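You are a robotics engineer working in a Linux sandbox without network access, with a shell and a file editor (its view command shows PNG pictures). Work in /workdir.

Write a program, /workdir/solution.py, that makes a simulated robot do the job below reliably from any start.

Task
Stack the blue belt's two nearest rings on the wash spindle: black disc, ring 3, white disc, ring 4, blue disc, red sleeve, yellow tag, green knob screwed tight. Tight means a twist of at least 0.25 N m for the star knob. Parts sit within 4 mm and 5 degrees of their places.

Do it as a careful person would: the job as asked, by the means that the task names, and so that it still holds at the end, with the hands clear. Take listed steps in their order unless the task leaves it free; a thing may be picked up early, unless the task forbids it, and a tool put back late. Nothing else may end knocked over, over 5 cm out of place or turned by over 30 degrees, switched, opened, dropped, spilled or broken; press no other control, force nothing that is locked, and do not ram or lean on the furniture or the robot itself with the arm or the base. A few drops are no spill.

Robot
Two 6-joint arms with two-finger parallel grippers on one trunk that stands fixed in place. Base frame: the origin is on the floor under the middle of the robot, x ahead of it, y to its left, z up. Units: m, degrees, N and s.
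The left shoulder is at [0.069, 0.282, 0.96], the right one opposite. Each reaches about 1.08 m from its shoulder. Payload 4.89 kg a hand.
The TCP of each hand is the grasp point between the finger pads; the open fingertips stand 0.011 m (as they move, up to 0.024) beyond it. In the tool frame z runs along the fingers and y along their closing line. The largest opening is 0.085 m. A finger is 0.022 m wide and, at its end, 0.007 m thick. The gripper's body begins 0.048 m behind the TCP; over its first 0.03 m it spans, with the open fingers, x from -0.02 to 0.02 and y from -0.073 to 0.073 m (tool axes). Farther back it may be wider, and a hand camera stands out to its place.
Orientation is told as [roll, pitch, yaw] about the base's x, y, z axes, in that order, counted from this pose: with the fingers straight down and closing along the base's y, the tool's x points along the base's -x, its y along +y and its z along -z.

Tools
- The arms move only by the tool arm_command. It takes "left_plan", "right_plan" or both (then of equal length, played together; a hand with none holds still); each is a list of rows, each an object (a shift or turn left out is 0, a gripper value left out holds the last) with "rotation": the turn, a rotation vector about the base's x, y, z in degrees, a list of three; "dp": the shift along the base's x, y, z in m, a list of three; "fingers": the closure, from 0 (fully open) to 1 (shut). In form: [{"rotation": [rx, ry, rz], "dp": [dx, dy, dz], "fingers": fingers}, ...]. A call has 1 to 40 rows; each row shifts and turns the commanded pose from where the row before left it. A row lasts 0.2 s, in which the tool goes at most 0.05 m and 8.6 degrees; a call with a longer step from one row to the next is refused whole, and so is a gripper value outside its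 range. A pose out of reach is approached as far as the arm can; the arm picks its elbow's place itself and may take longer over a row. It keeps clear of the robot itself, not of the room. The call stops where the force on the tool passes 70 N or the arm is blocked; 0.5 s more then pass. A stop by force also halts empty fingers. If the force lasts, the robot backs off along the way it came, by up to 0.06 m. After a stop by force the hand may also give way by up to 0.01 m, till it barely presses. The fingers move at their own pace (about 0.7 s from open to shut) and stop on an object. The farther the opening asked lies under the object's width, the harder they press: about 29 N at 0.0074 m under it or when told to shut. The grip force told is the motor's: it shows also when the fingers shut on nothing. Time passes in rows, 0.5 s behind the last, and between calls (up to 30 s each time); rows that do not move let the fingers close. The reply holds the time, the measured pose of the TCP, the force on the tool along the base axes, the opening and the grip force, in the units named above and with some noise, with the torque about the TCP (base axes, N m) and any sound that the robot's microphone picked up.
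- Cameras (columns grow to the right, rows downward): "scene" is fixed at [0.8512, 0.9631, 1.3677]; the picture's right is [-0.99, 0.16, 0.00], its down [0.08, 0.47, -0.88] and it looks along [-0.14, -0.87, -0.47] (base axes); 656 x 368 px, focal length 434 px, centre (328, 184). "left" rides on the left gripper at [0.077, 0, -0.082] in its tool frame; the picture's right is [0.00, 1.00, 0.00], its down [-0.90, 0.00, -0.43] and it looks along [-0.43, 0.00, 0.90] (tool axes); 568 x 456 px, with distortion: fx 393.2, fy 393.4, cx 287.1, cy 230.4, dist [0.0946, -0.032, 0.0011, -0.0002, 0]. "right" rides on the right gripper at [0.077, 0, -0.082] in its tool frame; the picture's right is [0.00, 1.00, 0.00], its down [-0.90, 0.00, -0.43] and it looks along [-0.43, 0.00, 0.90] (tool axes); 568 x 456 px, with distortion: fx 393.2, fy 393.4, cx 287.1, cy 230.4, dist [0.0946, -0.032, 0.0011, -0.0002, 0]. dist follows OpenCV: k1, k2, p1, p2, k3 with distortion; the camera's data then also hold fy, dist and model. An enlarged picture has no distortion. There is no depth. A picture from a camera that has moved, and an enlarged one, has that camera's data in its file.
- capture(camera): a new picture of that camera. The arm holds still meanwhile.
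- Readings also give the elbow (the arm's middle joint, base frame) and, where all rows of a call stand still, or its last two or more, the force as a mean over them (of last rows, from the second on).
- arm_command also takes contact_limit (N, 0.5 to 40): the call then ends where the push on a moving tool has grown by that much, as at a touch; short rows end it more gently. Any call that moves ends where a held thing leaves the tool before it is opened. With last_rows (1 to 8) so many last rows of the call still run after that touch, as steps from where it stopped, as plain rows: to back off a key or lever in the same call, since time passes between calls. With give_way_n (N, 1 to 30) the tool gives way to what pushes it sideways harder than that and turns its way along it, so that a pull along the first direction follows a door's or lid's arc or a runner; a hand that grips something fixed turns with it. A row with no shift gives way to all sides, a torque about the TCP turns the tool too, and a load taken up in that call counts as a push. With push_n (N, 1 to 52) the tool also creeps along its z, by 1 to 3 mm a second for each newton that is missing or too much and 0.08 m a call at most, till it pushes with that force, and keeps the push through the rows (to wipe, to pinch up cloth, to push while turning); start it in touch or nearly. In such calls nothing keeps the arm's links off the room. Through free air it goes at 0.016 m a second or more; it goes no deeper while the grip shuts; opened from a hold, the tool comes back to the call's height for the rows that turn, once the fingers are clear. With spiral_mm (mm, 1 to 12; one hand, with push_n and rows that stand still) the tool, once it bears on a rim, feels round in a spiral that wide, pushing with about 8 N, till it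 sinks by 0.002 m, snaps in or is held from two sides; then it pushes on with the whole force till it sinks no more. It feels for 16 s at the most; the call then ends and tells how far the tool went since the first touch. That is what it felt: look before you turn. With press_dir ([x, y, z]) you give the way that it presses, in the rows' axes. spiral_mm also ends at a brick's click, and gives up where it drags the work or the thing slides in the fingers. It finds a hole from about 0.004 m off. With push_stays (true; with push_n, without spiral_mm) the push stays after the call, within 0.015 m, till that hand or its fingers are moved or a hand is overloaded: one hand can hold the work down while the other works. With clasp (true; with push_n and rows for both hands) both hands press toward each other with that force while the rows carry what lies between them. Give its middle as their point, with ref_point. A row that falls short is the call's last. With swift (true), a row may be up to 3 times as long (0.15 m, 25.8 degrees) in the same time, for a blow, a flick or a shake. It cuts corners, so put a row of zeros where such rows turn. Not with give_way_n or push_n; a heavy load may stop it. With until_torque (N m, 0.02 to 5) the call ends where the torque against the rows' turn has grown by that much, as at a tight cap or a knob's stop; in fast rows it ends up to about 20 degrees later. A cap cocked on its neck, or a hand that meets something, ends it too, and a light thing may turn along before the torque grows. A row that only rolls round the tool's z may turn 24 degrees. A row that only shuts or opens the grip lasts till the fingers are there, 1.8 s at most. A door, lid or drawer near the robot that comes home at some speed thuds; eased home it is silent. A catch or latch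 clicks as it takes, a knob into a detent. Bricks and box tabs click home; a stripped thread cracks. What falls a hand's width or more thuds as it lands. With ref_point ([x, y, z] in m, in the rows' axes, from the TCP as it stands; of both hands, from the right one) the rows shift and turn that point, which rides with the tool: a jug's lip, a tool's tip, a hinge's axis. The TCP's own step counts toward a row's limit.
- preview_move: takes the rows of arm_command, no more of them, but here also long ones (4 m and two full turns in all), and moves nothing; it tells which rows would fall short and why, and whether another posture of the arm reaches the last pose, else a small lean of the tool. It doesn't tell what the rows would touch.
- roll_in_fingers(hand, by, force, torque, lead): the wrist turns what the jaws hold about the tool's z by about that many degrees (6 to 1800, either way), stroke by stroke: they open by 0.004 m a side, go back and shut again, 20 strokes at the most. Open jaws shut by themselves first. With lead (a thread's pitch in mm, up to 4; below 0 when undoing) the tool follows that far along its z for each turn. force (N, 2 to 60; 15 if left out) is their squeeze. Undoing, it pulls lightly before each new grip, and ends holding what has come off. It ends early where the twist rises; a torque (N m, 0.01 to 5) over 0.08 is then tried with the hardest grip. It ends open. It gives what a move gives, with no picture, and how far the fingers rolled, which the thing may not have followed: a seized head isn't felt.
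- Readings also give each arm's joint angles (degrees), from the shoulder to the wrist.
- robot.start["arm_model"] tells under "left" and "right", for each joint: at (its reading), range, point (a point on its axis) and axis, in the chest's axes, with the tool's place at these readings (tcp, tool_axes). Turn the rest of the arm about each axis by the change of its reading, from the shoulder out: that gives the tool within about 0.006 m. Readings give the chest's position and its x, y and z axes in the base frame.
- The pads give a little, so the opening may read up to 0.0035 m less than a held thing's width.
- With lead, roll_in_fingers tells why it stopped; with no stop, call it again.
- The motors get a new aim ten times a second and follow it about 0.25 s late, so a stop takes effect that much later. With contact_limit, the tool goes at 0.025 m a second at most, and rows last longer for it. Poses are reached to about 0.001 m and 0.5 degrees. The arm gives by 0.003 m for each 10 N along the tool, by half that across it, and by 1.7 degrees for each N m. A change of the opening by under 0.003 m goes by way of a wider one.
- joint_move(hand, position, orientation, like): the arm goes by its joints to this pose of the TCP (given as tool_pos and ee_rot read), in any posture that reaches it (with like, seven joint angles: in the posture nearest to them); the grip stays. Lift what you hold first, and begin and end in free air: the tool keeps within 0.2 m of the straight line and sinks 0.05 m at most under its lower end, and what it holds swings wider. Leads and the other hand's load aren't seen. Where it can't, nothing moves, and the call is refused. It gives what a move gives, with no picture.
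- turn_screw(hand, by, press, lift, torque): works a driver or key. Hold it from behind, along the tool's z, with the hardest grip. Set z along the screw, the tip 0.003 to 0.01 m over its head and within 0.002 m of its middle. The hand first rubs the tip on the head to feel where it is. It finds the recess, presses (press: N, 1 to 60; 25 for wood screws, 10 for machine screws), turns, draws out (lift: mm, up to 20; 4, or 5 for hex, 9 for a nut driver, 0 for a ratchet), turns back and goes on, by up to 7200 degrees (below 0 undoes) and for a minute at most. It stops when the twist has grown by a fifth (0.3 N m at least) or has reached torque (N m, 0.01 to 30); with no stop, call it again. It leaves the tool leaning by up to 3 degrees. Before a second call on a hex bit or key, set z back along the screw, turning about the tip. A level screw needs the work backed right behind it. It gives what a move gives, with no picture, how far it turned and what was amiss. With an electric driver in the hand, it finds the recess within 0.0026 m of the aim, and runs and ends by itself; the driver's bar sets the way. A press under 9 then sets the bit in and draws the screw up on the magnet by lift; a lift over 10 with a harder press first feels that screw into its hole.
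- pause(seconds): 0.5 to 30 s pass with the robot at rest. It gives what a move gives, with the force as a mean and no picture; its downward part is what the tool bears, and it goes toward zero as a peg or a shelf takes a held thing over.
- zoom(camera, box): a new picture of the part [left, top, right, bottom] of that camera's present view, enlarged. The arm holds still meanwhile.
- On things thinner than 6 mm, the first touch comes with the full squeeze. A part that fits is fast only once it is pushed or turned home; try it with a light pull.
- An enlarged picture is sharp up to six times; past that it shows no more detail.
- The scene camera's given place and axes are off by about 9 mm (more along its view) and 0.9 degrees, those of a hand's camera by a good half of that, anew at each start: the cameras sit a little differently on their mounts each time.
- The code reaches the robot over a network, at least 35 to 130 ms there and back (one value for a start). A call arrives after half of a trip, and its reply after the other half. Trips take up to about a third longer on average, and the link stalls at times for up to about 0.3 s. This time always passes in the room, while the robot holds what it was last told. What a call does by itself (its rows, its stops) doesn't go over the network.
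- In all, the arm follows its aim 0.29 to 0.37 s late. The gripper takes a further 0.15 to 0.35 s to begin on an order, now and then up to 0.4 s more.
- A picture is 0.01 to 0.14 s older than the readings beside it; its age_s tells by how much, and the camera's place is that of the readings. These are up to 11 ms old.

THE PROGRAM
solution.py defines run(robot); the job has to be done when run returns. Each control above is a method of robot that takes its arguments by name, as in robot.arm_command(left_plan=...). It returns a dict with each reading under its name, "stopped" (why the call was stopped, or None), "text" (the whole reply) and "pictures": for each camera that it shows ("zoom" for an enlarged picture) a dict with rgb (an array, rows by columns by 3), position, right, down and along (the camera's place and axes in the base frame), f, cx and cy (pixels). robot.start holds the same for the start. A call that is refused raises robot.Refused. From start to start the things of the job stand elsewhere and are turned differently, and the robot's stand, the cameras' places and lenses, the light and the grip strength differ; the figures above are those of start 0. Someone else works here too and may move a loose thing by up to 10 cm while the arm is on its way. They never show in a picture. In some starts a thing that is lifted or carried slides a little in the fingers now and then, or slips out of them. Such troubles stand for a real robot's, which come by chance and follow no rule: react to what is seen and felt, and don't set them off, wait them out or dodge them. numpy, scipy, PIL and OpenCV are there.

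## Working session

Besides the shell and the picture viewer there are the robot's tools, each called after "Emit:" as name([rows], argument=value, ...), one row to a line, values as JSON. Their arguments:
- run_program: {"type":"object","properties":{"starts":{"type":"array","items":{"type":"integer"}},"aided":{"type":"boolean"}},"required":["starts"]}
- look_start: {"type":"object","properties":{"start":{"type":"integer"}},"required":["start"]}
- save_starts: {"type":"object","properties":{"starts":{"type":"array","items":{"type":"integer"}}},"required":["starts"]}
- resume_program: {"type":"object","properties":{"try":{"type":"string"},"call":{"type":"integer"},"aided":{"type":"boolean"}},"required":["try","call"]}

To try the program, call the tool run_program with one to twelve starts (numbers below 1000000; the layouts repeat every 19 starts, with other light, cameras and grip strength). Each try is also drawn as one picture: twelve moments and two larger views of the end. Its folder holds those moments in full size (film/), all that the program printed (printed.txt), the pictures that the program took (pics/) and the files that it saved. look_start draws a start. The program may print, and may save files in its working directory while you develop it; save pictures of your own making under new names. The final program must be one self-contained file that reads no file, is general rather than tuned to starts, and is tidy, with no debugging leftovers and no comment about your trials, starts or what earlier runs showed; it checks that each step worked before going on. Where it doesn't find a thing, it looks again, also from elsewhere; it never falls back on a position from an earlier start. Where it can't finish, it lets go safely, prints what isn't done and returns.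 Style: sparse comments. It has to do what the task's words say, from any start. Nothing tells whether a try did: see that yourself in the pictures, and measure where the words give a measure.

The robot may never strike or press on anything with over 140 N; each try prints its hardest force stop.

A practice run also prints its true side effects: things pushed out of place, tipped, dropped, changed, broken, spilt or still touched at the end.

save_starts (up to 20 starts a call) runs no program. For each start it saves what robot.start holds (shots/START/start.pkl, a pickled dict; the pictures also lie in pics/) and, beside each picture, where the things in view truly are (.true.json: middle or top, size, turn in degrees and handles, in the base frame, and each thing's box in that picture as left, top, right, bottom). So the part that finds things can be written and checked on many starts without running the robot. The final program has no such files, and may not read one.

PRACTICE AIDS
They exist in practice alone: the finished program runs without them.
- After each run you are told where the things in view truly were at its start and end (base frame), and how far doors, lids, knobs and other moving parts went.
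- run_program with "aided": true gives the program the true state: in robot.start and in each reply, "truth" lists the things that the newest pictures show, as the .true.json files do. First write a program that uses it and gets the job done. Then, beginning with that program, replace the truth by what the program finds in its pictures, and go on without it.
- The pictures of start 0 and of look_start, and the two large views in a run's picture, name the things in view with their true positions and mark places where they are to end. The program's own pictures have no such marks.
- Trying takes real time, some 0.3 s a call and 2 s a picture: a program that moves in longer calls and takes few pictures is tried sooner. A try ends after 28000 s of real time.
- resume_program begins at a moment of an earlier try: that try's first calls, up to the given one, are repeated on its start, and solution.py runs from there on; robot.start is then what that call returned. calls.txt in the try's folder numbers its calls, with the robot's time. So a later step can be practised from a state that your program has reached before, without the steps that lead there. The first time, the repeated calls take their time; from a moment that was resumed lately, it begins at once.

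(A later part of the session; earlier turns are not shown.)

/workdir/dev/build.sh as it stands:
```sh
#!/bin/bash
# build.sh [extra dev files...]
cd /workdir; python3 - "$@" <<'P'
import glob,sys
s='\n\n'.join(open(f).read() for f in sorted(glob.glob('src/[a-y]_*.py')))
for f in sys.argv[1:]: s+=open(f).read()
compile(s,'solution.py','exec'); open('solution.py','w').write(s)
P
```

```bash
cd /workdir; cat src/g_job.py
```

```text
TIGHT_TORQUE = 0.4
THREAD_PITCH = 1.5
THREAD_START = 143 * MM


class Load:
    """A part in the fingers, in the tool's axes."""

    def __init__(self, arm, name, sight):
        self.arm, self.name, self.shape = arm, name, SHAPES[name]
        self.origin, self.origin_yaw = sight.pos, arm.pose.yaw
        self.note(sight)

    def note(self, sight):
        self.pos, self.rot = (sight.pos - self.arm.pos) @ self.arm.rot, self.arm.rot.T @ sight.rot

    @property
    def sight(self):
        return Sight(self.arm.pos + self.arm.rot @ self.pos, self.arm.rot @ self.rot)

    def pose_for(self, pos, yaw):
        """The tool pose that holds the part upright at pos."""
        tilt = np.degrees(np.arctan2(self.rot[0, 2], -self.rot[2, 2]))
        return Pose(pos - attitude(yaw, tilt) @ self.pos, yaw, tilt)

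    def balls(self, pose):
        hull = pose.pos + (self.pos + self.shape.hull() @ self.rot.T) @ pose.rot.T
        return np.vstack([self.arm.balls(pose, self.shape.width), np.c_[hull, np.zeros(len(hull))]])

    def check(self):
        if not self.arm.holds(self.shape):
            raise Retry(f"the {self.name} left the fingers")

    def measure(self, view):
        """Finds how the part sits in the fingers now."""
        self.check()
        known, level = self.sight, self.arm.pose.level
        sights = []
        for sink in np.arange(0, 17, 2) * MM:
            sunk = known.pos - sink * UP
            sights += [fit(view, self.shape, pos, known.rot, (3, 2, 2, 0.1, 1, 0), level, (4, 3, 2, 2, 1.5))
                       for pos in (sunk, scan(view, self.shape, sunk, 0.012)[0][1])]
            best = max(sights, key=lambda s: s.support - 0.01 * abs(s.pos[2] - known.pos[2]) / MM)
            if best.support > 0.8:
                break
        if best.support < 0.35:
            raise Retry(f"the {self.name} is not seen in the fingers")
        self.note(best)
        view.mask(best.pos + self.shape.hull() @ best.rot.T, 3)
        return best


class Job(Scout):
    def __init__(self, robot):
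        super().__init__(robot)
        self.load, self.tight = None, False

    def stack(self, name):
        troubled = False
        for _ in range(12):
            try:
                if troubled:
                    self.recover(name)
                    troubled = False
                if name not in self.cell.stacked:
                    self.transfer(name)
                if name in self.cell.stacked:
                    return
            except Retry as trouble:
                print(f"Trying again: {trouble}.")
                troubled = True
        raise GiveUp(f"the {name} could not be set on the spindle")

    def transfer(self, name):
        plan = plan_transfer(self.cell, self.arms, name)
        if not self.take(plan, name):
            return
        if plan.relay is not None:
            self.set_down(plan.relay, plan.set_yaw)
            return
        if not self.load_on_shaft():
            self.bring_over_spindle(plan.set_yaw)
        self.set_on_spindle()

    def take(self, plan, name):
        """Grips the part. Returns False if things have moved, so that the plan is out of date."""
        arm, shape, part = plan.arm, SHAPES[name], self.cell.parts[name]
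        grasp = grasp_pose(shape, part.pos, plan.take_yaw, plan.tilt)
        self.travel(arm, arm.within_reach(grasp.at_height(self.safe_height)))
        arm.set_fingers(shape.span)
        seen, moved = self.refresh(arm.look(), part.pos, name)
        if moved:
            return False
        if not seen:
            raise Retry(f"the {name} is not where it was")
        if arm.feel(grasp.backed(0, shape.height - shape.finger_height + 0.015), 5 * MM, 6):
            raise Retry(f"the hand touched something on its way to the {name}")
        sight = find_again(arm.look(), shape, part)
        if not sight:
            raise Retry(f"the {name} is not where it was")
        part.pos = sight.pos
        grasp = grasp_pose(shape, part.pos, plan.take_yaw, plan.tilt)
        arm.settle(grasp.at_height(arm.pos[2]), MM)
        if arm.feel(grasp, 2.5 * MM, 6):
            raise Retry(f"the hand touched something beside the {name}")
        arm.settle(grasp, 0.8 * MM)
        arm.set_fingers(0)
        self.load = Load(arm, name, part)
        self.load.pos[1] = 0
        self.load.check()
        return True

    def carry(self, goal):
        """Carries the load no higher than it must be."""
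        cell, load, arm = self.cell, self.load, self.load.arm
        start = arm.pose
        for height in np.arange(start.pos[2] + 0.035, max(self.safe_height, start.pos[2]) + 0.04, 0.015):
            up, over = (arm.within_reach(pose.at_height(height)) for pose in (start, goal))
            balls = np.vstack([load.balls(pose) for pose in (up, *arm.path(up, over))])
            if cell.clearance(balls, load.name) > 0.015 and (cell.spindle_gap(balls[:, :3]) - balls[:, 3]).min() > 0.04:
                break
        stopped = arm.feel(start.backed(0, 0.025), 5 * MM, 15)
        load.check()
        if stopped:
            raise Retry(f"the {load.name} did not come free")
        arm.move(up, over, goal, step=0.03)
        load.check()

    def set_down(self, pos, yaw):
        load, arm = self.load, self.load.arm
        self.carry(load.pose_for(pos + 0.035 * UP, yaw))
        with suppress(Retry):
            load.measure(arm.look())
        load.check()
        if not arm.feel(load.pose_for(pos + 6 * MM * UP, yaw), 4 * MM, 5):
            arm.feel(load.pose_for(pos - 0.012 * UP, yaw), 1.5 * MM, 4)
        self.cell.parts[load.name].pos = np.r_[load.sight.pos[:2], pos[2]]
        self.release()

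    def release(self):
        arm = self.load.arm
        arm.set_fingers(self.load.shape.span)
        self.load = None
        self.withdraw(arm)

    def withdraw(self, arm):
        """Rises by feel until the hand is above the machinery."""
        height = max(arm.pos[2] + 0.025, self.cell.bench + 0.12)
        if arm.feel(arm.pose.at_height(height), 5 * MM, 15, give_way_n=3):
            raise Retry(f"the {arm.side} hand is caught")
        arm.move(arm.within_reach(arm.pose.at_height(max(arm.pos[2], self.safe_height))), tolerance=0.02)

    def bring_over_spindle(self, yaw):
        cell, load, arm = self.cell, self.load, self.load.arm
        self.carry(staging_pose(load.pose_for(cell.seat(load.name), yaw), load.name))
        view = arm.look()
        load.measure(view)
        self.measure_spindle(view)
        above = cell.spindle.pos + (SPINDLE_HEIGHT + 8 * MM) * UP
        hover = load.pose_for(above, yaw)
        arm.move(hover.backed(0, 0.012), hover, step=0.025)
        load.measure(arm.look())
        arm.settle(load.pose_for(above, yaw))

    def measure_spindle(self, view):
        known = self.cell.spindle
        sight = self.search_view(view, SPINDLE, known, known.pos, 0.13)
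        if not sight or apart(sight.pos, known.pos) > 0.015:
            raise Retry("the spindle is not where it was")
        self.cell.spindle = sight

    def load_height(self):
        return self.load.sight.pos[2] - self.cell.bench

    def load_on_shaft(self):
        return apart(self.load.sight.pos, self.cell.spindle.pos) < 0.03 and self.load_height() < SPINDLE_HEIGHT + 5 * MM

    def set_on_spindle(self):
        cell, name, arm = self.cell, self.load.name, self.load.arm
        cell.parts[name].pos = cell.seat(name)
        outlook = staging_pose(self.load.pose_for(cell.seat(name), arm.pose.yaw), name).backed(0, 0.02)
        self.lower()
        if not cell.stacked:
            self.check_threaded()
        if name == KNOB:
            self.screw()
        self.release()
        self.fly(arm, arm.within_reach(outlook))
        if not self.is_seated(name, arm.look()):
            raise Retry(f"the {name} is not seen in its place")

    def lower(self):
        """Lowers the load until it bears on its seat. Where it catches on a rim, the hand feels round for the way on."""
        load, arm, yaw = self.load, self.load.arm, self.load.arm.pose.yaw
        seat = THREAD_START if load.name == KNOB else SEATS[load.name]
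        lowest_rim = seat + 3 * MM if load.name in RINGS else max(seat + 1.5 * MM, SHOULDER_HEIGHT - 6 * MM)
        for attempt in range(6):
            self.descend(seat, 2 * attempt)
            if self.load_height() > lowest_rim and arm.holds(load.shape):
                arm.play([STILL] * 3, push_n=8, spiral_mm=5, press_dir=[0, 0, -1])
            load.check()
            if abs(self.load_height() - seat) > 3 * MM:
                load.measure(arm.look())
            if self.load_height() < SEATS[load.name] - 5 * MM:
                raise Retry(f"the {load.name} missed its seat")
            if self.load_height() < seat + (7 if load.name in RINGS else 4) * MM:
                return
            centred = self.cell.spindle.pos + (self.load_height() + 3 * MM) * UP
            arm.feel(load.pose_for(centred, yaw), MM, 8, give_way_n=2)
        raise Retry(f"the {load.name} would not go down the spindle")

    def descend(self, seat, extra_force):
        """Goes down to the first touch: gently over the shaft's shoulder and on to the seat, briskly between."""
        arm = self.load.arm
        for level, step, force in ((max(SHOULDER_HEIGHT - 8 * MM, seat + 8 * MM), 2 * MM, 4),
                                   (seat + 8 * MM, 4 * MM, 10), (seat - 0.018, 1.5 * MM, 6)):
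            drop = self.load_height() - level
            if drop > 3 * MM and arm.feel(arm.pose.backed(0, -drop), step, force + extra_force, give_way_n=2):
                return

    def check_threaded(self):
        """Beside the shaft the plate feels just like the first part's seat; a sideways nudge tells them apart."""
        arm, seated = self.load.arm, self.load.arm.pose
        arm.move(seated.backed(0, 4 * MM), step=2 * MM)
        if not arm.feel(seated.backed(5 * MM, 4 * MM), 0.5 * MM, 3):
            raise Retry(f"the {self.load.name} is not on the shaft")
        arm.move(seated, step=2 * MM)

    def rise_on_spindle(self, name, view, highest=0.0):
        """How far the part lies above its seat, or None if it is not seen there."""
        seat, shape = self.cell.seat(name), SHAPES[name]
        if name != KNOB:
            view = view.arm.look_closer(view, seat + np.vstack([shape.hull(), shape.hull() + highest * UP]))
            shaft = [circle(8 * MM, z, 12)[0] for z in (shape.height, SPINDLE_HEIGHT - SEATS[name])]
            view.mask(seat + np.vstack(shaft), 1)
        sight = max((fit(view, shape, seat + guess * UP, np.eye(3), (1, 1, 4, 0, 0, 0), widths=widths)
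                     for guess in np.arange(0, highest + MM, 3 * MM)
                     for widths in ((12, 8, 5, 3, 2, 1.5), (6, 4, 3, 2, 1.5))), key=lambda s: s.support)
        return sight.pos[2] - seat[2] if sight.support > 0.5 else None

    def screw(self):
        """Turns the knob down until it is tight, checking by sight that it follows the thread."""
        load, arm = self.load, self.load.arm
        seated_grip = arm.pos[2] - (self.load_height() - SEATS[KNOB])
        for _ in range(7):
            reply = arm.read(self.robot.roll_in_fingers(hand=arm.side, by=1440, force=15, torque=TIGHT_TORQUE,
                                                        lead=THREAD_PITCH))
            resisted = "torque" in (reply["stopped"] or "")
            rise = self.rise_on_spindle(KNOB, arm.look(), 12 * MM)
            if resisted:
                self.tight = rise is None or rise < 2.5 * MM
                break
            if rise is not None:
                arm.move(arm.pose.at_height(seated_grip + rise), step=2 * MM)
        if not self.tight:
            for _ in range(4):
                arm.read(self.robot.roll_in_fingers(hand=arm.side, by=-1440, force=25, lead=-THREAD_PITCH))
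                if arm.holds(load.shape):
                    break
            raise Retry("the knob did not run down its thread")

    def is_seated(self, name, view):
        cell = self.cell
        cell.spindle = find_again(view, spindle_shape(cell.stacked + (name,)), cell.spindle) or cell.spindle
        rise = self.rise_on_spindle(name, view)
        if rise is None or not -7 * MM < rise < 3.5 * MM or (name == KNOB and not self.tight):
            return False
        del cell.parts[name]
        cell.stacked += (name,)
        return True

    def put_back(self):
        """Sets the load down where it came from or, if it cannot be brought there, where it is."""
        load, arm = self.load, self.load.arm
        above_tip = arm.pose.backed(0, SPINDLE_HEIGHT + 0.01 - self.load_height())
        if not (self.load_on_shaft() and arm.feel(above_tip, 3 * MM, 12, give_way_n=2)):
            with suppress(Retry):
                self.set_down(load.origin, load.origin_yaw)
        if self.load and arm.holds(load.shape):
            arm.feel(arm.pose.backed(0, -self.load_height() - 0.01), 3 * MM, 4)
            self.release()

    def let_go(self):
        if self.load and self.load.arm.holds(self.load.shape):
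            self.put_back()
        self.load = None
        for arm in self.arms:
            if arm.pos[2] < self.safe_height - 0.01:
                self.withdraw(arm)
            arm.set_fingers(FULL_OPENING)

    def recover(self, name):
        """Empties the hands and finds out where the spindle and the part are now."""
        cell, load = self.cell, self.load
        lost_at = np.r_[load.sight.pos[:2], cell.bench] if load and not load.arm.holds(load.shape) else None
        self.let_go()
        left_on_spindle = apart(cell.parts[name].pos, cell.spindle.pos) < 0.02
        self.locate(SPINDLE)
        for yaw in (0, 50, -50) if left_on_spindle else ():
            view = self.look_at(cell.seat(name), 0.33, yaw, -12)
            if self.is_seated(name, view):
                return
            rise = self.rise_on_spindle(name, view, SPINDLE_HEIGHT - SEATS[name])
            if rise is not None:
                cell.parts[name].pos = cell.seat(name) + rise * UP
                return
        self.locate(name, lost_at)

    def clear_hands(self):
        for _ in range(3):
            with suppress(Retry, self.robot.Refused):
                self.let_go()
                for arm in sorted(self.arms, key=lambda arm: arm.pos[2]):
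                    self.fly(arm, arm.rest)
                return
        print("The hands could not be moved clear.")


def run(robot):
    job = Job(robot)
    try:
        for _ in range(2):
            with suppress(Retry):
                job.survey()
                break
        else:
            raise GiveUp("the hands were stopped while looking round")
        for name in SHAPES:
            job.stack(name)
    except (GiveUp, robot.Refused) as trouble:
        print(f"Stopped: {trouble}.")
    job.clear_hands()
    missing = [name for name in SHAPES if name not in job.cell.stacked]
    print(f"Not done: {', '.join(missing)}." if missing else "All parts are stacked and the knob is tight.")
```

```bash
cd /workdir; cat dev/hook.py dev/x2.py dev/x3.py dev/sum.sh dev/off.py dev/t26.py; cat dev/t3.py
```

```text
# ---- dev hook
import pickle, time as _time
TN={'black disc':'black disc','white disc':'white disc','blue disc':'blue disc','red sleeve':'red sleeve','yellow tag':'yellow lot tag','green knob':'star knob','spindle':'wash spindle','ring 3':'steel ring','ring 4':'steel ring'}
class DEV: truth=[]; views=[]; t=0; calls=0; tag=''; verbose=True
_print=print
def log(*a):
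    with open('log.txt','a') as f: _print('[%d %.0f]'%(DEV.calls,DEV.t),*a,file=f)
def print(*a):
    log('>>',*a); _print(DEV.calls,' '.join(map(str,a))[:110])
def mm(v): return (np.array(v)*1e3).round(1).tolist()
def terr(name,pos,rot=np.eye(3)):
    h=.149 if name=='spindle' else SHAPES[name].height
    c=pos+rot[:,2]*h/2
    xs=[x for x in DEV.truth if x['name']==TN[name]]
    if not xs: return 'n/a'
    x=min(xs,key=lambda x:np.linalg.norm(c-x['centre'])); return 'err %s tilt %s'%(mm(c-x['centre']),x.get('tilt'))
class Spy:
    def __init__(s,r): s._r=r; s.start=r.start; s.Refused=r.Refused; DEV.truth=r.start.get('truth',[])
    def __getattr__(s,k):
        f=getattr(s._r,k)
        def g(**kw):
            r=f(**kw); DEV.calls+=1; DEV.t=r.get('time',DEV.t)
            if r.get('truth') and k in('capture',): DEV.truth=r['truth']
            ex=[x[:160] for x in r['text'].split('\n') if x.startswith(('sound','heard','microphone')) or 'thud' in x or 'out of reach' in x or 'click' in x]
            if r.get('stopped') and 'as much as was asked' not in r['stopped'] and 'spiral_mm' not in kw or ex: log('  !',k,r.get('stopped'),ex)
            if k=='roll_in_fingers': log('  roll',kw,r['stopped'],[x for x in r['text'].split('\n') if not x.startswith(('left_','right_','chest','time'))],[r[kw['hand']+q] for q in('_tool_pos','_opening','_force')])
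            return r
        return g
_vi=View.__init__
def _view_init(s,pic,arm):
    _vi(s,pic,arm); DEV.views.append(dict(call=DEV.calls,tag=DEV.tag,side=arm.side,pic={k:v for k,v in pic.items() if k!='rgb'},jpg=cv2.imencode('.png',pic['rgb'])[1],pos=arm.pos,rot=arm.rot,opening=arm.opening,mount=arm.mount.copy(),cal=arm.calibrated,truth=DEV.truth))
View.__init__=_view_init
_cal=calibrate
def calibrate(arm,sightings,*a):
    places,e=_cal(arm,sightings,*a); log('cal',arm.side,len(sightings),'res %.2f'%e,mm(arm.mount),'bench %.4f'%list(places.values())[0][2]); return places,e
def dump(extra=None): pickle.dump((DEV.views,extra),open('data.pkl','wb'))

def wrap(cls,name,before=None,after=None):
    f=getattr(cls,name)
    def g(s,*a,**k):
        if before: before(s,*a,**k)
        r=f(s,*a,**k)
        if after: after(s,r,*a,**k)
        return r
    setattr(cls,name,g)
def tag(t): DEV.tag=t
wrap(Job,'take',lambda s,p,n:(tag('take '+n),log('TAKE',n,p.arm.side,p.tilt,p.take_yaw,p.set_yaw,'relay',p.relay)),lambda s,r,p,n:log('  took',r,terr(n,s.cell.parts[n].pos),p.arm.opening,p.arm.force.tolist()))
wrap(Job,'bring_over_spindle',lambda s,p:tag('stage '+s.load.name))
wrap(Job,'is_seated',None,lambda s,r,n,v:log('  refit %.2f'%s.cell.spindle.support,r,terr('spindle',s.cell.spindle.pos)))
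wrap(Scout,'survey_bench',lambda s,n:tag('bench x'),lambda s,r,n:(tag('cal x'),log('bench',{k:round(float(v.support),2) for k,v in r.items()})))
wrap(Job,'set_down',lambda s,p,y:(tag('down '+s.load.name),log('SET DOWN',p.round(3))))
wrap(Job,'release',None,lambda s,r:tag('confirm '+DEV.tag.split(' ',1)[1]))
wrap(Job,'screw',lambda s:tag('screw green knob'))
DEV.sup=0
wrap(Job,'rise_on_spindle',lambda *a:setattr(DEV,'sup',0),lambda s,r,n,*a:log('  on spindle',n,None if r is None else round(r*1e3,1),'sup %.2f'%DEV.sup,terr(n,s.cell.seat(n))))
wrap(Job,'recover',lambda s,n:tag('recover '+n))
wrap(Job,'measure_spindle',None,lambda s,r,v:(log('  spindle %.2f'%s.cell.spindle.support,mm(s.cell.spindle.pos),terr('spindle',s.cell.spindle.pos)),tag('hover '+s.load.name)))
wrap(Load,'measure',lambda s,v:setattr(s,'_p',s.pos),lambda s,r,v:log('  load sup %.2f'%r.support,'shift',mm((s.pos-s._p)@s.arm.rot.T@s.arm.pose.level),'y %.1f'%(s.pos[1]*1e3),'tilt %.1f'%s.pose_for(np.zeros(3),0).tilt,terr(s.name,r.pos,r.rot)))
_fit=fit
def fit(*a,**k):
    r=_fit(*a,**k); DEV.sup=max(DEV.sup,r.support); return r
def _feel(s,r,goal,step,force,**k):
    j=DEV.job
    if r and j.load: p=j.load.sight.pos; log('  touch h %.1f'%((p[2]-j.cell.bench)*1e3),'off',mm((p-j.cell.spindle.pos)[:2]),'F',s.force.tolist(),'lim',force)
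    elif r: log('  touch empty',s.pos,s.force)
wrap(Arm,'feel',None,_feel)
wrap(Arm,'play',None,lambda s,r,rows,**k:'spiral_mm' in k and log('  spiral h %.1f'%(DEV.job.load_height()*1e3),'off',mm((DEV.job.load.sight.pos-DEV.job.cell.spindle.pos)[:2]),r))
wrap(Job,'__init__',None,lambda s,r,rb:setattr(DEV,'job',s))
wrap(Scout,'in_numbered_order',lambda s,r:tag('digit'),lambda s,r,rs:log('rings',[mm(x.pos) for x in r],'belt',mm(s.cell.belt.pos)))
def _before(s,*a): DEV.was={n:p.pos for n,p in [('spindle',s.cell.spindle),*s.cell.parts.items()]}
wrap(Scout,'refresh',_before,lambda s,r,*a:r[1] and log('  MOVED',{n:(mm(p.pos-DEV.was[n]),terr(n,p.pos)) for n,p in [('spindle',s.cell.spindle),*s.cell.parts.items()] if p.pos is not DEV.was[n]}))
_run=run
def run(robot):
    try: _run(Spy(robot))
    finally:
        c=DEV.job.cell; dump(dict(belt=c.belt and c.belt.pos,bench=c.bench,spindle=c.spindle and (c.spindle.pos,c.spindle.rot)))

# ---- drop test
_play=Arm.play
DEV.drop=None
def play(s,rows,**k):
    j=DEV.job
    if DEV.drop is not None and j.load and not k and len(rows)>6:
        n=min(DEV.drop,len(rows)-3); DEV.drop=None
        rows=[dict(r) for r in rows[:n+2]]
        rows[max(n-3,0)]['fingers']=float(np.clip(1-(j.load.shape.width+.005)/.085,0,1))
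        _play(s,rows); p=j.load.sight.pos
        log('DROP',j.load.name,'row',n,'h %.0f'%((p[2]-.8)*1e3),'moved',mm((p-j.load.origin)[:2]))
        _play(s,[STILL]*3+[{'fingers':1}])
        return 'dropped on purpose'
    return _play(s,rows,**k)
Arm.play=play
def _run(robot):
    job=Job(robot); job.survey(); rng=np.random.default_rng(int(abs(job.arms[0].mount[0])*1e7))
    for rnd in range(3):
      for name in list(SHAPES):
        if name not in job.cell.parts or DEV.t>1300: continue
        was=job.cell.parts[name].pos
        try:
            plan=plan_transfer(job.cell,job.arms,name)
            try:
                if not job.take(plan,name): continue
                DEV.drop=int(rng.integers(5,17)); job.bring_over_spindle(plan.set_yaw)
            except Retry as e: log('retry',e)
            DEV.drop=None
            try: job.recover(name); ok='found'
            except Retry as e: ok='retry %s'%e
            log('RESULT',name,ok,terr(name,job.cell.parts[name].pos),'z',mm(job.cell.parts[name].pos[2]))
        except GiveUp as e:
            xs=[(round(apart(x['centre'],was),2),x['centre'],x.get('tilt')) for d in DEV.views if d['tag']=='recover '+name and d['call']>DEV.calls-62 for x in d['truth'] if x['name']==TN[name]]
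            log('RESULT',name,'LOST',e,sorted(set(map(str,xs)))[:2]); del job.cell.parts[name]
    job.clear_hands()
#!/bin/bash
cd /workdir
grep -H "MOVED\|Trying\|Stopped\|could not\|SET DOWN" runs/$1*/log.txt | sed 's#runs/[0-9]*_start##; s#/log.txt##; s/; the commanded.*//' | cut -c1-150
for d in runs/$1*; do f=$d/log.txt; echo ${d#*start} "bench" $(grep -m1 "bench {" $f | grep -o "0\.[0-9]*\|1\.0" | sort | head -1) "seat" $(grep "on spindle" $f | sed 's/.*sup \([0-9.]*\).*/\1/' | sort | head -2) "sp" $(grep "  spindle" $f | awk '{print $4}' | sort | head -2) "load" $(grep "load sup" $f | awk '{print $5}' | sort | head -2) "spirals" $(grep -c spiral $f) "nudge" $(grep "lim 3" $f | sed 's/.*off //') "cal" $(grep " cal " $f | awk '{print $5"/"$7}' | sed -n '2p;4p;6p') "rolls" $(grep -c "  roll" $f); done
import sys,glob,pickle,json,time
for f in sorted(glob.glob('/workdir/src/[a-y]_*.py')): exec(compile(open(f).read(),f,'exec'))
class FakeArm:
    def __init__(s,pos,rot,opening=.085,mount=None,side=''): s.pos,s.rot,s.opening=pos,rot,opening; s.mount=np.zeros(6) if mount is None else mount; s.calibrated=mount is not None; s.side=side
def rmat(rpy): return Rotation.from_euler('xyz',rpy,degrees=True).as_matrix()@FINGERS_DOWN
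TN={'black disc':'black disc','white disc':'white disc','blue disc':'blue disc','red sleeve':'red sleeve','yellow tag':'yellow lot tag','green knob':'star knob','spindle':'wash spindle'}
def draw(view,shape,s,im=None,sc=2):
    if im is None: im=cv2.resize(view.rgb,None,fx=sc,fy=sc,interpolation=cv2.INTER_CUBIC)
    P,T=shape.edges((view.pose()[0]-s.pos)@s.rot); P=s.pos+P@s.rot.T
    for (u,v),ok in zip(view.project(P),view.sees(P)): cv2.circle(im,(int((u+.5)*sc),int((v+.5)*sc)),1,(255,0,255) if ok else (0,160,255),-1)
    return im
def load(run):
    V,extra=pickle.load(open(glob.glob(f'/workdir/runs/{run}*/data.pkl')[0],'rb')); return V,extra
def mkview(d,mount=None):
    pic=dict(d['pic']); pic['rgb']=cv2.imdecode(d['jpg'],1)
    a=FakeArm(d['pos'],d['rot'],d['opening'],d['mount'] if mount is None else mount,d['side']); a.calibrated=d['cal'] or mount is not None
    return View(pic,a)
def tpos(d,name):
    x=[x for x in d['truth'] if x['name']==TN.get(name,name)]
    return (np.array(x[0]['centre']),x[0]['yaw']) if x else None
def montage(ims,cols,fn,size=(426,342)):
    ims=[cv2.resize(i,size,interpolation=cv2.INTER_AREA) for i in ims]
    while len(ims)%cols: ims.append(ims[0]*0)
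    cv2.imwrite(fn,np.vstack([np.hstack(ims[i:i+cols]) for i in range(0,len(ims),cols)])[...,::-1])
class FR:
    def __init__(s,d): s.start=d
def world(s):
    d=pickle.load(open(f'shots/{s}/start.pkl','rb')); th=json.load(open(f'shots/{s}/pics/000_scene.true.json'))['things']
    arms=[Arm(FR(d),h) for h in('left','right')]; c=Cell()
    g=lambda n:[x for x in th if x['name']==n]
    for n in BENCH_PARTS: c.parts[n]=Sight(np.r_[g(TN[n])[0]['centre'][:2],.8],np.eye(3))
    sp=g('wash spindle')[0]; c.spindle=Sight(np.r_[sp['centre'][:2],.8],spin(sp['yaw']))
    rs=sorted([x['centre'] for x in g('steel ring') if x['centre'][2]>.85]); tr=sorted([x['centre'] for x in g('steel ring') if x['centre'][2]<.85])[0]
    for n,r in zip(RINGS,rs): c.parts[n]=Sight(np.r_[r[:2],.88],np.eye(3))
    c.belt=Sight(np.array([tr[0]-.043,tr[1]-.553,.88]),np.eye(3))
    c.spots=[c.parts[n].pos for n in BENCH_PARTS]+[c.spindle.pos]
    return arms,c
def boxes(view,c,im,sc):
    for x0,x1,y0,y1,top in MACHINERY:
        x1=min(x1,.3); y1=min(y1,.6)
        P=np.vstack([np.linspace(a,b,60) for a,b in zip([(x0,y0,0),(x1,y0,0),(x1,y1,0),(x0,y1,0)],[(x1,y0,0),(x1,y1,0),(x0,y1,0),(x0,y0,0)])])
        P=c.belt.pos+P@c.belt.rot.T; P[:,2]=c.bench+top
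        for u,v in view.project(P): cv2.circle(im,(int((u+.5)*sc),int((v+.5)*sc)),1,(255,0,255),-1)
def mm(v): return (np.array(v)*1e3).round(1).tolist()
def draw2(view,shape,s,im=None,sc=2):
    if im is None: im=cv2.resize(view.rgb,None,fx=sc,fy=sc,interpolation=cv2.INTER_CUBIC)
    P,T=shape.edges((view.pose()[0]-s.pos)@s.rot); P=s.pos+P@s.rot.T; T=T@s.rot.T; ok=view.sees(P); P,T=P[ok],T[ok]
    if not len(P): return im
    px,n,o,st=trace(view,P,T,1.5); tol=max(.7,.35*MM/view.pixel_size(s.pos))
    for (u,v),a,b in zip(px,o,st): cv2.circle(im,(int((u+.5)*sc),int((v+.5)*sc)),1,(255,0,0) if b<=.012 else (0,255,0) if abs(a)<tol else (255,0,255),-1)
    return im
def bycall(V,c): return [d for d in V if d['call']==c][0]
def truepos(d,n,near=None):
    xs=[np.array(x['centre']) for x in d['truth'] if x['name']==TN.get(n,'steel ring')]
    c=min(xs,key=lambda c:np.linalg.norm(c-(d['pos'] if near is None else near))); return c-UP*(.074 if n=='spindle' else SHAPES[n].height/2)
exec(open('dev/off.py').read())
import re
cases=[]
for run in sorted(glob.glob('runs/018*')):
    V,ex=pickle.load(open(run+'/data.pkl','rb')); start=None
    for l in open(run+'/log.txt'):
        c=int(l[1:].split()[0])
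        if 'DROP' in l: start=c
        if 'RESULT' in l and start:
            name=re.search(r'RESULT (\w+ \w+)',l).group(1)
            vs=[d for d in V if start<d['call']<=c and d['tag']=='recover '+name][:8]
            cases.append(dict(run=run[9:],name=name,views=vs,line=l.strip(),bench=ex['bench'],belt=ex['belt'])); start=None
pickle.dump(cases,open('dev/drops.pkl','wb')); print(len(cases)); print(cases[0]['views'][-1]['truth'][:2])
ims=[]
for c in cases:
    tn=TN.get(c['name'],'steel ring')
    best=None
    for d in c['views'][1:]:
        for x in d['truth']:
            if x['name']==tn and 10<x.get('tilt',0)<170:
                v=mkview(d); p=v.project(np.array([x['centre']]))[0]; e=np.hypot(*(p-[284,200]))
                if best is None or e<best[0]: best=(e,v,p,x)
    if best:
        e,v,p,x=best; im=cv2.getRectSubPix(v.rgb,(150,150),tuple(map(float,p))); im=cv2.resize(im,(200,200))
        cv2.putText(im,'%s %s %d'%(c['run'][5:],c['name'],x['tilt']),(2,12),0,.42,(255,0,255)); ims.append(im)
montage(ims,8,'/tmp/m.png',(180,180))
exec(open('/workdir/dev/off.py').read())
if __name__=='__main__':
  for s in map(int,sys.argv[1:]):
    arms,c=world(s); out=[]; t=time.time()
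    for n in SHAPES:
      while 1:
        try: p=plan_transfer(c,arms,n)
        except GiveUp: out.append(n[:5]+' NONE'); break
        a=grasp_pose(SHAPES[n],c.parts[n].pos,p.take_yaw,p.tilt); b=grasp_pose(SHAPES[n],c.seat(n) if p.relay is None else p.relay,p.set_yaw,p.tilt)
        ga=c.clearance(p.arm.balls(a,SHAPES[n].span),n,'belt' if c.on_belt(c.parts[n].pos) else 'bench'); gb=c.clearance(p.arm.balls(b,SHAPES[n].span),n,'spindle' if p.relay is None else 'bench')
        out.append('%s%d g%d/%d%s'%(p.arm.side[0].upper(),p.tilt,ga*1e3,gb*1e3,'' if p.relay is None else ' relay %s'%p.relay[:2].round(2)))
        if p.relay is None: break
        c.parts[n].pos=p.relay
      del c.parts[n]; c.stacked+=(n,)
    print(s,' | '.join(out),round(time.time()-t,1),flush=True)
```

```bash
cd /workdir; diff -r src dev/src_017 && dev/build.sh && wc solution.py && grep -c DEV solution.py
```

```text
 1298  7582 62606 solution.py
0
```

Emit:
run_program(starts=[100,101,102,103,104,105,106,107,108,109])

```text
start 100: the program ran to its end; ended at 866 s after 343 calls; force stops 0; side effects: none; picture: runs/019_start100/film.png
truly, at the start (base frame, m): wash spindle middle [0.654, -0.13, 0.874], turned 141.0 degrees; black disc middle [0.572, 0.27, 0.809], turned 152.0 degrees; white disc middle [0.586, 0.067, 0.815], turned 83.0 degrees; blue disc middle [0.69, 0.181, 0.816], turned -71.0 degrees; red sleeve middle [0.55, 0.368, 0.81], turned 86.0 degrees; yellow lot tag middle [0.542, 0.174, 0.805], turned -109.0 degrees; steel ring middle [0.829, -0.273, 0.893], turned 12.0 degrees; steel ring middle [0.945, -0.26, 0.893], turned -65.0 degrees; star knob middle [0.693, 0.372, 0.811], turned -46.0 degrees; steel ring middle [0.809, 0.293, 0.818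], turned -90.0 degrees; parts tray middle [0.855, 0.2, 0.809], turned -90.0 degrees
truly, at the end (base frame, m): wash spindle middle [0.654, -0.13, 0.874], turned 141.0 degrees; white disc middle [0.654, -0.131, 0.855], turned 68.0 degrees; blue disc middle [0.654, -0.13, 0.888], turned -103.0 degrees; red sleeve middle [0.655, -0.13, 0.914], turned 74.0 degrees; yellow lot tag middle [0.654, -0.13, 0.929], turned -133.0 degrees; steel ring middle [0.655, -0.13, 0.839], turned 27.0 degrees; steel ring middle [0.654, -0.131, 0.871], turned -55.0 degrees; star knob middle [0.654, -0.13, 0.945], turned -113.0 degrees
truly, parts that move: bench scale tare button slides from 0 (shut) to 2 (open) mm: -0 at the start, -0 to -0 on the way, -0 at the end; gauge block drawer slides from 0 (shut) to 360 (open) mm: 0 at the start, 0 to 0 on the way, 0 at the end; demagnetiser pulse button slides from 0 (shut) to 4 (open) mm: -0 at the start, -0 to -0 on the way, -0 at the end; demagnetiser switch turns from 0 (shut) to 60 (open) degrees: 0 at the start, 0 to 0 on the way, 0 at the end
Trying again: stopped in row 18 (left hand): the held thing left the tool; the commanded pose is now the measured one.
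Trying again: stopped in row 11 (right hand): the held thing left the tool; the commanded pose is now the measured one.
All parts are stacked and the knob is tight.

start 101: the program ran to its end; ended at 894 s after 324 calls; force stops 0; side effects: none; picture: runs/019_start101/film.png
truly, at the start (base frame, m): wash spindle middle [0.688, -0.264, 0.874], turned 2.0 degrees; black disc middle [0.612, 0.33, 0.809], turned 71.0 degrees; white disc middle [0.65, 0.0, 0.815], turned -110.0 degrees; blue disc middle [0.725, 0.272, 0.816], turned 14.0 degrees; red sleeve middle [0.606, 0.206, 0.81], turned 119.0 degrees; yellow lot tag middle [0.744, 0.013, 0.805], turned 139.0 degrees; steel ring middle [0.907, -0.31, 0.893], turned -20.0 degrees; steel ring middle [0.995, -0.31, 0.893], turned -65.0 degrees; star knob middle [0.638, 0.137, 0.811], turned -62.0 degrees; steel ring middle [0.859, 0.243, 0.818], turned -90.0 degrees
truly, at the end (base frame, m): wash spindle middle [0.688, -0.264, 0.874], turned 2.0 degrees; black disc middle [0.688, -0.265, 0.829], turned 22.0 degrees; white disc middle [0.689, -0.264, 0.855], turned -136.0 degrees; blue disc middle [0.688, -0.264, 0.888], turned -28.0 degrees; red sleeve middle [0.688, -0.264, 0.914], turned -49.0 degrees; yellow lot tag middle [0.689, -0.265, 0.929], turned 102.0 degrees; steel ring middle [0.689, -0.263, 0.839], turned 25.0 degrees; steel ring middle [0.689, -0.264, 0.871], turned -60.0 degrees; star knob middle [0.688, -0.264, 0.945], turned -127.0 degrees
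truly, parts that move: bench scale tare button slides from 0 (shut) to 2 (open) mm: -0 at the start, -0 to -0 on the way, -0 at the end; gauge block drawer slides from 0 (shut) to 360 (open) mm: 0 at the start, 0 to 0 on the way, 0 at the end; demagnetiser pulse button slides from 0 (shut) to 4 (open) mm: -0 at the start, -0 to -0 on the way, -0 at the end; demagnetiser switch turns from 0 (shut) to 60 (open) degrees: 0 at the start, 0 to 0 on the way, 0 at the end
Trying again: the blue disc left the fingers.
Trying again: stopped in row 22 (right hand): the held thing left the tool; the commanded pose is now the measured one.
All parts are stacked and the knob is tight.

start 102: the program ran to its end; ended at 797 s after 311 calls; force stops 0; side effects: none; picture: runs/019_start102/film.png
truly, at the start (base frame, m): wash spindle middle [0.614, -0.048, 0.874], turned -45.0 degrees; black disc middle [0.586, 0.157, 0.809], turned 57.0 degrees; white disc middle [0.77, 0.048, 0.815], turned -84.0 degrees; blue disc middle [0.655, 0.27, 0.816], turned -114.0 degrees; red sleeve middle [0.496, 0.164, 0.81], turned -20.0 degrees; yellow lot tag middle [0.56, 0.328, 0.805], turned 83.0 degrees; steel ring middle [0.851, -0.203, 0.893], turned -20.0 degrees; steel ring middle [0.977, -0.205, 0.893], turned -68.0 degrees; star knob middle [0.581, 0.401, 0.811], turned 12.0 degrees; steel ring middle [0.809, 0.343, 0.818], turned -90.0 degrees; bench scale tare button middle [0.774, 0.465, 0.819], slid to -0.0 (shut 0.0, open 0.002); parts tray middle [0.855, 0.25, 0.809], turned -90.0 degrees; steel ring middle [0.902, 0.25, 0.818], turned -22.0 degrees; steel ring middle [0.902, 0.343, 0.818], turned -39.0 degrees
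truly, at the end (base frame, m): wash spindle middle [0.614, -0.048, 0.874], turned -45.0 degrees; black disc middle [0.614, -0.048, 0.829], turned 36.0 degrees; white disc middle [0.614, -0.047, 0.855], turned -90.0 degrees; blue disc middle [0.615, -0.048, 0.888], turned -144.0 degrees; red sleeve middle [0.614, -0.048, 0.914], turned -40.0 degrees; yellow lot tag middle [0.614, -0.047, 0.929], turned 37.0 degrees; steel ring middle [0.613, -0.048, 0.839], turned -6.0 degrees; steel ring middle [0.614, -0.047, 0.871], turned -53.0 degrees; star knob middle [0.614, -0.048, 0.945], turned -62.0 degrees
truly, parts that move: bench scale tare button slides from 0 (shut) to 2 (open) mm: -0 at the start, -0 to -0 on the way, -0 at the end; gauge block drawer slides from 0 (shut) to 360 (open) mm: 0 at the start, 0 to 0 on the way, 0 at the end; demagnetiser pulse button slides from 0 (shut) to 4 (open) mm: -0 at the start, -0 to -0 on the way, -0 at the end; demagnetiser switch turns from 0 (shut) to 60 (open) degrees: 0 at the start, 0 to 0 on the way, 0 at the end
Trying again: the ring 4 left the fingers.
All parts are stacked and the knob is tight.

start 103: the program ran to its end; ended at 784 s after 301 calls; force stops 0; side effects: none; picture: runs/019_start103/film.png
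truly, at the start (base frame, m): wash spindle middle [0.678, -0.097, 0.874], turned 76.0 degrees; black disc middle [0.51, -0.017, 0.809], turned -85.0 degrees; white disc middle [0.585, 0.103, 0.815], turned -80.0 degrees; blue disc middle [0.557, 0.225, 0.816], turned -74.0 degrees; red sleeve middle [0.602, 0.381, 0.81], turned 13.0 degrees; yellow lot tag middle [0.467, 0.301, 0.805], turned -177.0 degrees; steel ring middle [0.807, -0.26, 0.893], turned -20.0 degrees; steel ring middle [0.913, -0.262, 0.893], turned -65.0 degrees; star knob middle [0.643, 0.279, 0.811], turned 116.0 degrees; bench scale tare button middle [0.724, 0.415, 0.819], slid to -0.0 (shut 0.0, open 0.002); steel ring middle [0.759, 0.293, 0.818], turned -90.0 degrees
truly, at the end (base frame, m): wash spindle middle [0.678, -0.097, 0.874], turned 76.0 degrees; blue disc middle [0.678, -0.097, 0.888], turned -107.0 degrees; red sleeve middle [0.678, -0.097, 0.914], turned -21.0 degrees; yellow lot tag middle [0.677, -0.097, 0.929], turned 158.0 degrees; steel ring middle [0.678, -0.097, 0.839], turned -5.0 degrees; steel ring middle [0.678, -0.098, 0.871], turned -50.0 degrees; star knob middle [0.678, -0.097, 0.945], turned 53.0 degrees
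truly, parts that move: bench scale tare button slides from 0 (shut) to 2 (open) mm: -0 at the start, -0 to -0 on the way, -0 at the end; gauge block drawer slides from 0 (shut) to 360 (open) mm: 0 at the start, 0 to 0 on the way, 0 at the end; demagnetiser pulse button slides from 0 (shut) to 4 (open) mm: -0 at the start, -0 to -0 on the way, -0 at the end; demagnetiser switch turns from 0 (shut) to 60 (open) degrees: 0 at the start, 0 to 0 on the way, 0 at the end
Trying again: the yellow tag left the fingers.
All parts are stacked and the knob is tight.

start 104: the program ran to its end; ended at 776 s after 287 calls; force stops 0; side effects: none; picture: runs/019_start104/film.png
truly, at the start (base frame, m): wash spindle middle [0.574, -0.105, 0.874], turned 20.0 degrees; black disc middle [0.451, 0.155, 0.809], turned -97.0 degrees; white disc middle [0.544, 0.03, 0.815], turned -17.0 degrees; blue disc middle [0.588, 0.325, 0.816], turned -96.0 degrees; red sleeve middle [0.542, 0.423, 0.81], turned 49.0 degrees; yellow lot tag middle [0.609, 0.184, 0.805], turned 8.0 degrees; steel ring middle [0.768, -0.216, 0.893], turned -22.0 degrees; steel ring middle [0.915, -0.187, 0.893], turned 150.0 degrees; star knob middle [0.466, 0.325, 0.811], turned 28.0 degrees; steel ring middle [0.709, 0.343, 0.818], turned -90.0 degrees; bench scale tare button middle [0.674, 0.465, 0.819], slid to -0.0 (shut 0.0, open 0.002); parts tray middle [0.755, 0.25, 0.809], turned -90.0 degrees; steel ring middle [0.802, 0.343, 0.818], turned -39.0 degrees; steel ring middle [0.802, 0.25, 0.818], turned -22.0 degrees; bench scale middle [0.76, 0.52, 0.809], turned -90.0 degrees
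truly, at the end (base frame, m): wash spindle middle [0.574, -0.105, 0.874], turned 20.0 degrees; black disc middle [0.575, -0.105, 0.829], turned -104.0 degrees; white disc middle [0.575, -0.105, 0.855], turned -26.0 degrees; blue disc middle [0.574, -0.104, 0.888], turned -140.0 degrees; red sleeve middle [0.575, -0.105, 0.914], turned 1.0 degrees; yellow lot tag middle [0.575, -0.105, 0.929], turned -32.0 degrees; steel ring middle [0.574, -0.104, 0.839], turned -12.0 degrees; steel ring middle [0.575, -0.104, 0.871], turned 160.0 degrees; star knob middle [0.574, -0.105, 0.945], turned -55.0 degrees
truly, parts that move: bench scale tare button slides from 0 (shut) to 2 (open) mm: -0 at the start, -0 to -0 on the way, -0 at the end; gauge block drawer slides from 0 (shut) to 360 (open) mm: 0 at the start, 0 to 0 on the way, 0 at the end; height gauge zero button slides from 0 (shut) to 4 (open) mm: -0 at the start, -0 to -0 on the way, -0 at the end; gauge platen slides from 0 (shut) to 55 (open) mm: -0 at the start, -0 to -0 on the way, -0 at the end; demagnetiser pulse button slides from 0 (shut) to 4 (open) mm: -0 at the start, -0 to -0 on the way, -0 at the end
All parts are stacked and the knob is tight.

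start 105: the program ran to its end; ended at 759 s after 296 calls; force stops 0; side effects: none; picture: runs/019_start105/film.png
truly, at the start (base frame, m): wash spindle middle [0.663, -0.411, 0.874], turned 102.0 degrees; black disc middle [0.737, -0.084, 0.809], turned -1.0 degrees; white disc middle [0.609, 0.203, 0.815], turned -18.0 degrees; blue disc middle [0.709, 0.126, 0.816], turned -90.0 degrees; red sleeve middle [0.524, 0.174, 0.81], turned -141.0 degrees; yellow lot tag middle [0.577, 0.061, 0.805], turned 16.0 degrees; steel ring middle [0.84, -0.305, 0.893], turned -15.0 degrees; steel ring middle [0.987, -0.285, 0.893], turned -145.0 degrees; star knob middle [0.559, -0.11, 0.811], turned 35.0 degrees
truly, at the end (base frame, m): wash spindle middle [0.663, -0.411, 0.874], turned 102.0 degrees; black disc middle [0.663, -0.411, 0.829], turned -25.0 degrees; white disc middle [0.663, -0.411, 0.855], turned -74.0 degrees; blue disc middle [0.663, -0.411, 0.888], turned -130.0 degrees; red sleeve middle [0.664, -0.411, 0.914], turned 168.0 degrees; yellow lot tag middle [0.664, -0.411, 0.929], turned -30.0 degrees; steel ring middle [0.662, -0.411, 0.839], turned -29.0 degrees; steel ring middle [0.664, -0.411, 0.871], turned -155.0 degrees; star knob middle [0.663, -0.411, 0.945], turned -27.0 degrees
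truly, parts that move: bench scale tare button slides from 0 (shut) to 2 (open) mm: -0 at the start, -0 to -0 on the way, -0 at the end; gauge block drawer slides from 0 (shut) to 360 (open) mm: 0 at the start, 0 to 0 on the way, 0 at the end; demagnetiser pulse button slides from 0 (shut) to 4 (open) mm: -0 at the start, -0 to -0 on the way, -0 at the end; gauge platen slides from 0 (shut) to 55 (open) mm: -0 at the start, -0 to -0 on the way, -0 at the end
All parts are stacked and the knob is tight.

start 106: the program ran to its end; ended at 765 s after 291 calls; force stops 0; side effects: none; picture: runs/019_start106/film.png
truly, at the start (base frame, m): wash spindle middle [0.578, -0.097, 0.874], turned -93.0 degrees; black disc middle [0.507, 0.095, 0.809], turned 145.0 degrees; white disc middle [0.625, 0.077, 0.815], turned 130.0 degrees; blue disc middle [0.481, 0.362, 0.816], turned 180.0 degrees; red sleeve middle [0.618, 0.308, 0.81], turned -163.0 degrees; yellow lot tag middle [0.631, 0.429, 0.805], turned -141.0 degrees; steel ring middle [0.796, -0.21, 0.893], turned -23.0 degrees; steel ring middle [0.917, -0.216, 0.893], turned -65.0 degrees; star knob middle [0.502, 0.269, 0.811], turned -54.0 degrees; steel ring middle [0.759, 0.343, 0.818], turned -90.0 degrees; bench scale tare button middle [0.724, 0.465, 0.819], slid to -0.0 (shut 0.0, open 0.002); parts tray middle [0.805, 0.25, 0.809], turned -90.0 degrees; steel ring middle [0.852, 0.343, 0.818], turned -39.0 degrees
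truly, at the end (base frame, m): wash spindle middle [0.578, -0.097, 0.874], turned -93.0 degrees; white disc middle [0.578, -0.096, 0.855], turned 116.0 degrees; blue disc middle [0.578, -0.096, 0.888], turned 138.0 degrees; red sleeve middle [0.578, -0.096, 0.914], turned 156.0 degrees; yellow lot tag middle [0.578, -0.096, 0.929], turned 164.0 degrees; steel ring middle [0.578, -0.097, 0.839], turned 7.0 degrees; steel ring middle [0.578, -0.096, 0.871], turned -55.0 degrees; star knob middle [0.578, -0.097, 0.945], turned -123.0 degrees
truly, parts that move: bench scale tare button slides from 0 (shut) to 2 (open) mm: -0 at the start, -0 to -0 on the way, -0 at the end; gauge block drawer slides from 0 (shut) to 360 (open) mm: 0 at the start, 0 to 0 on the way, 0 at the end; demagnetiser pulse button slides from 0 (shut) to 4 (open) mm: -0 at the start, -0 to -0 on the way, -0 at the end; demagnetiser switch turns from 0 (shut) to 60 (open) degrees: 0 at the start, 0 to 0 on the way, 0 at the end
Trying again: stopped in row 11 (right hand): the held thing left the tool; the commanded pose is now the measured one.
All parts are stacked and the knob is tight.

start 107: the program ran to its end; ended at 753 s after 275 calls; force stops 0; side effects: none; picture: runs/019_start107/film.png
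truly, at the start (base frame, m): wash spindle middle [0.633, -0.136, 0.874], turned -131.0 degrees; black disc middle [0.51, 0.035, 0.809], turned -102.0 degrees; white disc middle [0.6, 0.152, 0.815], turned -108.0 degrees; blue disc middle [0.501, 0.345, 0.816], turned -82.0 degrees; red sleeve middle [0.609, 0.064, 0.81], turned 8.0 degrees; yellow lot tag middle [0.477, 0.132, 0.805], turned 31.0 degrees; steel ring middle [0.823, -0.308, 0.893], turned -21.0 degrees; steel ring middle [1.014, -0.31, 0.893], turned -159.0 degrees; star knob middle [0.612, -0.003, 0.811], turned -149.0 degrees
truly, at the end (base frame, m): wash spindle middle [0.633, -0.136, 0.874], turned -131.0 degrees; white disc middle [0.633, -0.136, 0.855], turned -128.0 degrees; blue disc middle [0.633, -0.136, 0.888], turned -136.0 degrees; red sleeve middle [0.633, -0.136, 0.914], turned -6.0 degrees; yellow lot tag middle [0.632, -0.136, 0.929], turned 6.0 degrees; steel ring middle [0.633, -0.136, 0.839], turned -6.0 degrees; steel ring middle [0.633, -0.136, 0.871], turned -149.0 degrees; star knob middle [0.633, -0.136, 0.945], turned 170.0 degrees
truly, parts that move: bench scale tare button slides from 0 (shut) to 2 (open) mm: -0 at the start, -0 to -0 on the way, -0 at the end; gauge block drawer slides from 0 (shut) to 360 (open) mm: 0 at the start, 0 to 0 on the way, 0 at the end; ramp roller turns from 0 (shut) to 360 (open) degrees: 0 at the start, 0 to 0 on the way, 0 at the end; ramp roller turns from 0 (shut) to 360 (open) degrees: 0 at the start, 0 to 0 on the way, 0 at the end; ramp roller turns from 0 (shut) to 360 (open) degrees: 0 at the start, 0 to 0 on the way, 0 at the end; gauge platen slides from 0 (shut) to 55 (open) mm: -0 at the start, -0 to -0 on the way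, -0 at the end; demagnetiser pulse button slides from 0 (shut) to 4 (open) mm: -0 at the start, -0 to -0 on the way, -0 at the end; ramp roller turns from 0 (shut) to 360 (open) degrees: 0 at the start, 0 to 0 on the way, 0 at the end
Trying again: the black disc is not where it was.
All parts are stacked and the knob is tight.

start 108: the program ran to its end; ended at 817 s after 328 calls; force stops 0; side effects: none; picture: runs/019_start108/film.png
truly, at the start (base frame, m): wash spindle middle [0.534, -0.158, 0.874], turned 57.0 degrees; black disc middle [0.436, 0.043, 0.809], turned 42.0 degrees; white disc middle [0.55, 0.037, 0.815], turned -36.0 degrees; blue disc middle [0.605, 0.195, 0.816], turned -99.0 degrees; red sleeve middle [0.528, 0.215, 0.81], turned 176.0 degrees; yellow lot tag middle [0.453, 0.226, 0.805], turned -66.0 degrees; steel ring middle [0.759, -0.299, 0.893], turned 10.0 degrees; steel ring middle [0.882, -0.31, 0.893], turned 112.0 degrees; star knob middle [0.462, 0.334, 0.811], turned 40.0 degrees; steel ring middle [0.709, 0.243, 0.818], turned -90.0 degrees; bench scale tare button middle [0.674, 0.365, 0.819], slid to -0.0 (shut 0.0, open 0.002); steel ring middle [0.802, 0.243, 0.818], turned -39.0 degrees; parts tray middle [0.755, 0.15, 0.809], turned -90.0 degrees; steel ring middle [0.802, 0.15, 0.818], turned -22.0 degrees; bench scale middle [0.76, 0.42, 0.809], turned -90.0 degrees; demagnetiser pulse button middle [0.918, 0.218, 0.856], slid to -0.0 (shut 0.0, open 0.004)
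truly, at the end (base frame, m): wash spindle middle [0.534, -0.158, 0.874], turned 56.0 degrees; black disc middle [0.534, -0.158, 0.829], turned 18.0 degrees; white disc middle [0.534, -0.158, 0.855], turned -54.0 degrees; blue disc middle [0.534, -0.158, 0.888], turned -146.0 degrees; red sleeve middle [0.535, -0.158, 0.914], turned 157.0 degrees; yellow lot tag middle [0.534, -0.158, 0.929], turned -108.0 degrees; steel ring middle [0.535, -0.157, 0.839], turned 31.0 degrees; steel ring middle [0.534, -0.158, 0.871], turned 122.0 degrees; star knob middle [0.534, -0.158, 0.945], turned -32.0 degrees
truly, parts that move: bench scale tare button slides from 0 (shut) to 2 (open) mm: -0 at the start, -0 to -0 on the way, -0 at the end; demagnetiser pulse button slides from 0 (shut) to 4 (open) mm: -0 at the start, -0 to -0 on the way, -0 at the end; gauge block drawer slides from 0 (shut) to 360 (open) mm: 0 at the start, 0 to 0 on the way, 0 at the end
Trying again: the white disc is not where it was.
Trying again: stopped in row 8 (left hand): the held thing left the tool; the commanded pose is now the measured one.
All parts are stacked and the knob is tight.

start 109: the program ran to its end; ended at 727 s after 278 calls; force stops 0; side effects: none; picture: runs/019_start109/film.png
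truly, at the start (base frame, m): wash spindle middle [0.557, 0.015, 0.874], turned -96.0 degrees; black disc middle [0.465, 0.174, 0.809], turned 155.0 degrees; white disc middle [0.58, 0.189, 0.815], turned 91.0 degrees; blue disc middle [0.455, 0.522, 0.816], turned 94.0 degrees; red sleeve middle [0.478, 0.324, 0.81], turned -176.0 degrees; yellow lot tag middle [0.539, 0.467, 0.805], turned -93.0 degrees; steel ring middle [0.74, -0.162, 0.893], turned -20.0 degrees; steel ring middle [0.845, -0.16, 0.893], turned -65.0 degrees; star knob middle [0.602, 0.301, 0.811], turned -124.0 degrees; steel ring middle [0.709, 0.393, 0.818], turned -90.0 degrees
truly, at the end (base frame, m): wash spindle middle [0.557, 0.015, 0.874], turned -96.0 degrees; white disc middle [0.557, 0.015, 0.855], turned 71.0 degrees; blue disc middle [0.556, 0.015, 0.888], turned 29.0 degrees; red sleeve middle [0.557, 0.015, 0.914], turned 160.0 degrees; yellow lot tag middle [0.556, 0.015, 0.929], turned -150.0 degrees; steel ring middle [0.557, 0.015, 0.839], turned 10.0 degrees; steel ring middle [0.557, 0.015, 0.871], turned -60.0 degrees; star knob middle [0.557, 0.015, 0.945], turned 179.0 degrees
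truly, parts that move: bench scale tare button slides from 0 (shut) to 2 (open) mm: -0 at the start, -0 to -0 on the way, -0 at the end; gauge block drawer slides from 0 (shut) to 360 (open) mm: 0 at the start, 0 to 0 on the way, 0 at the end; demagnetiser pulse button slides from 0 (shut) to 4 (open) mm: -0 at the start, -0 to -0 on the way, -0 at the end; gauge platen slides from 0 (shut) to 55 (open) mm: -0 at the start, -0 to -0 on the way, -0 at the end; ramp roller turns from 0 (shut) to 360 (open) degrees: 0 at the start, 0 to 0 on the way, 0 at the end; ramp roller turns from 0 (shut) to 360 (open) degrees: 0 at the start, 0 to 0 on the way, 0 at the end; ramp roller turns from 0 (shut) to 360 (open) degrees: 0 at the start, 0 to 0 on the way, 0 at the end
All parts are stacked and the knob is tight.
```

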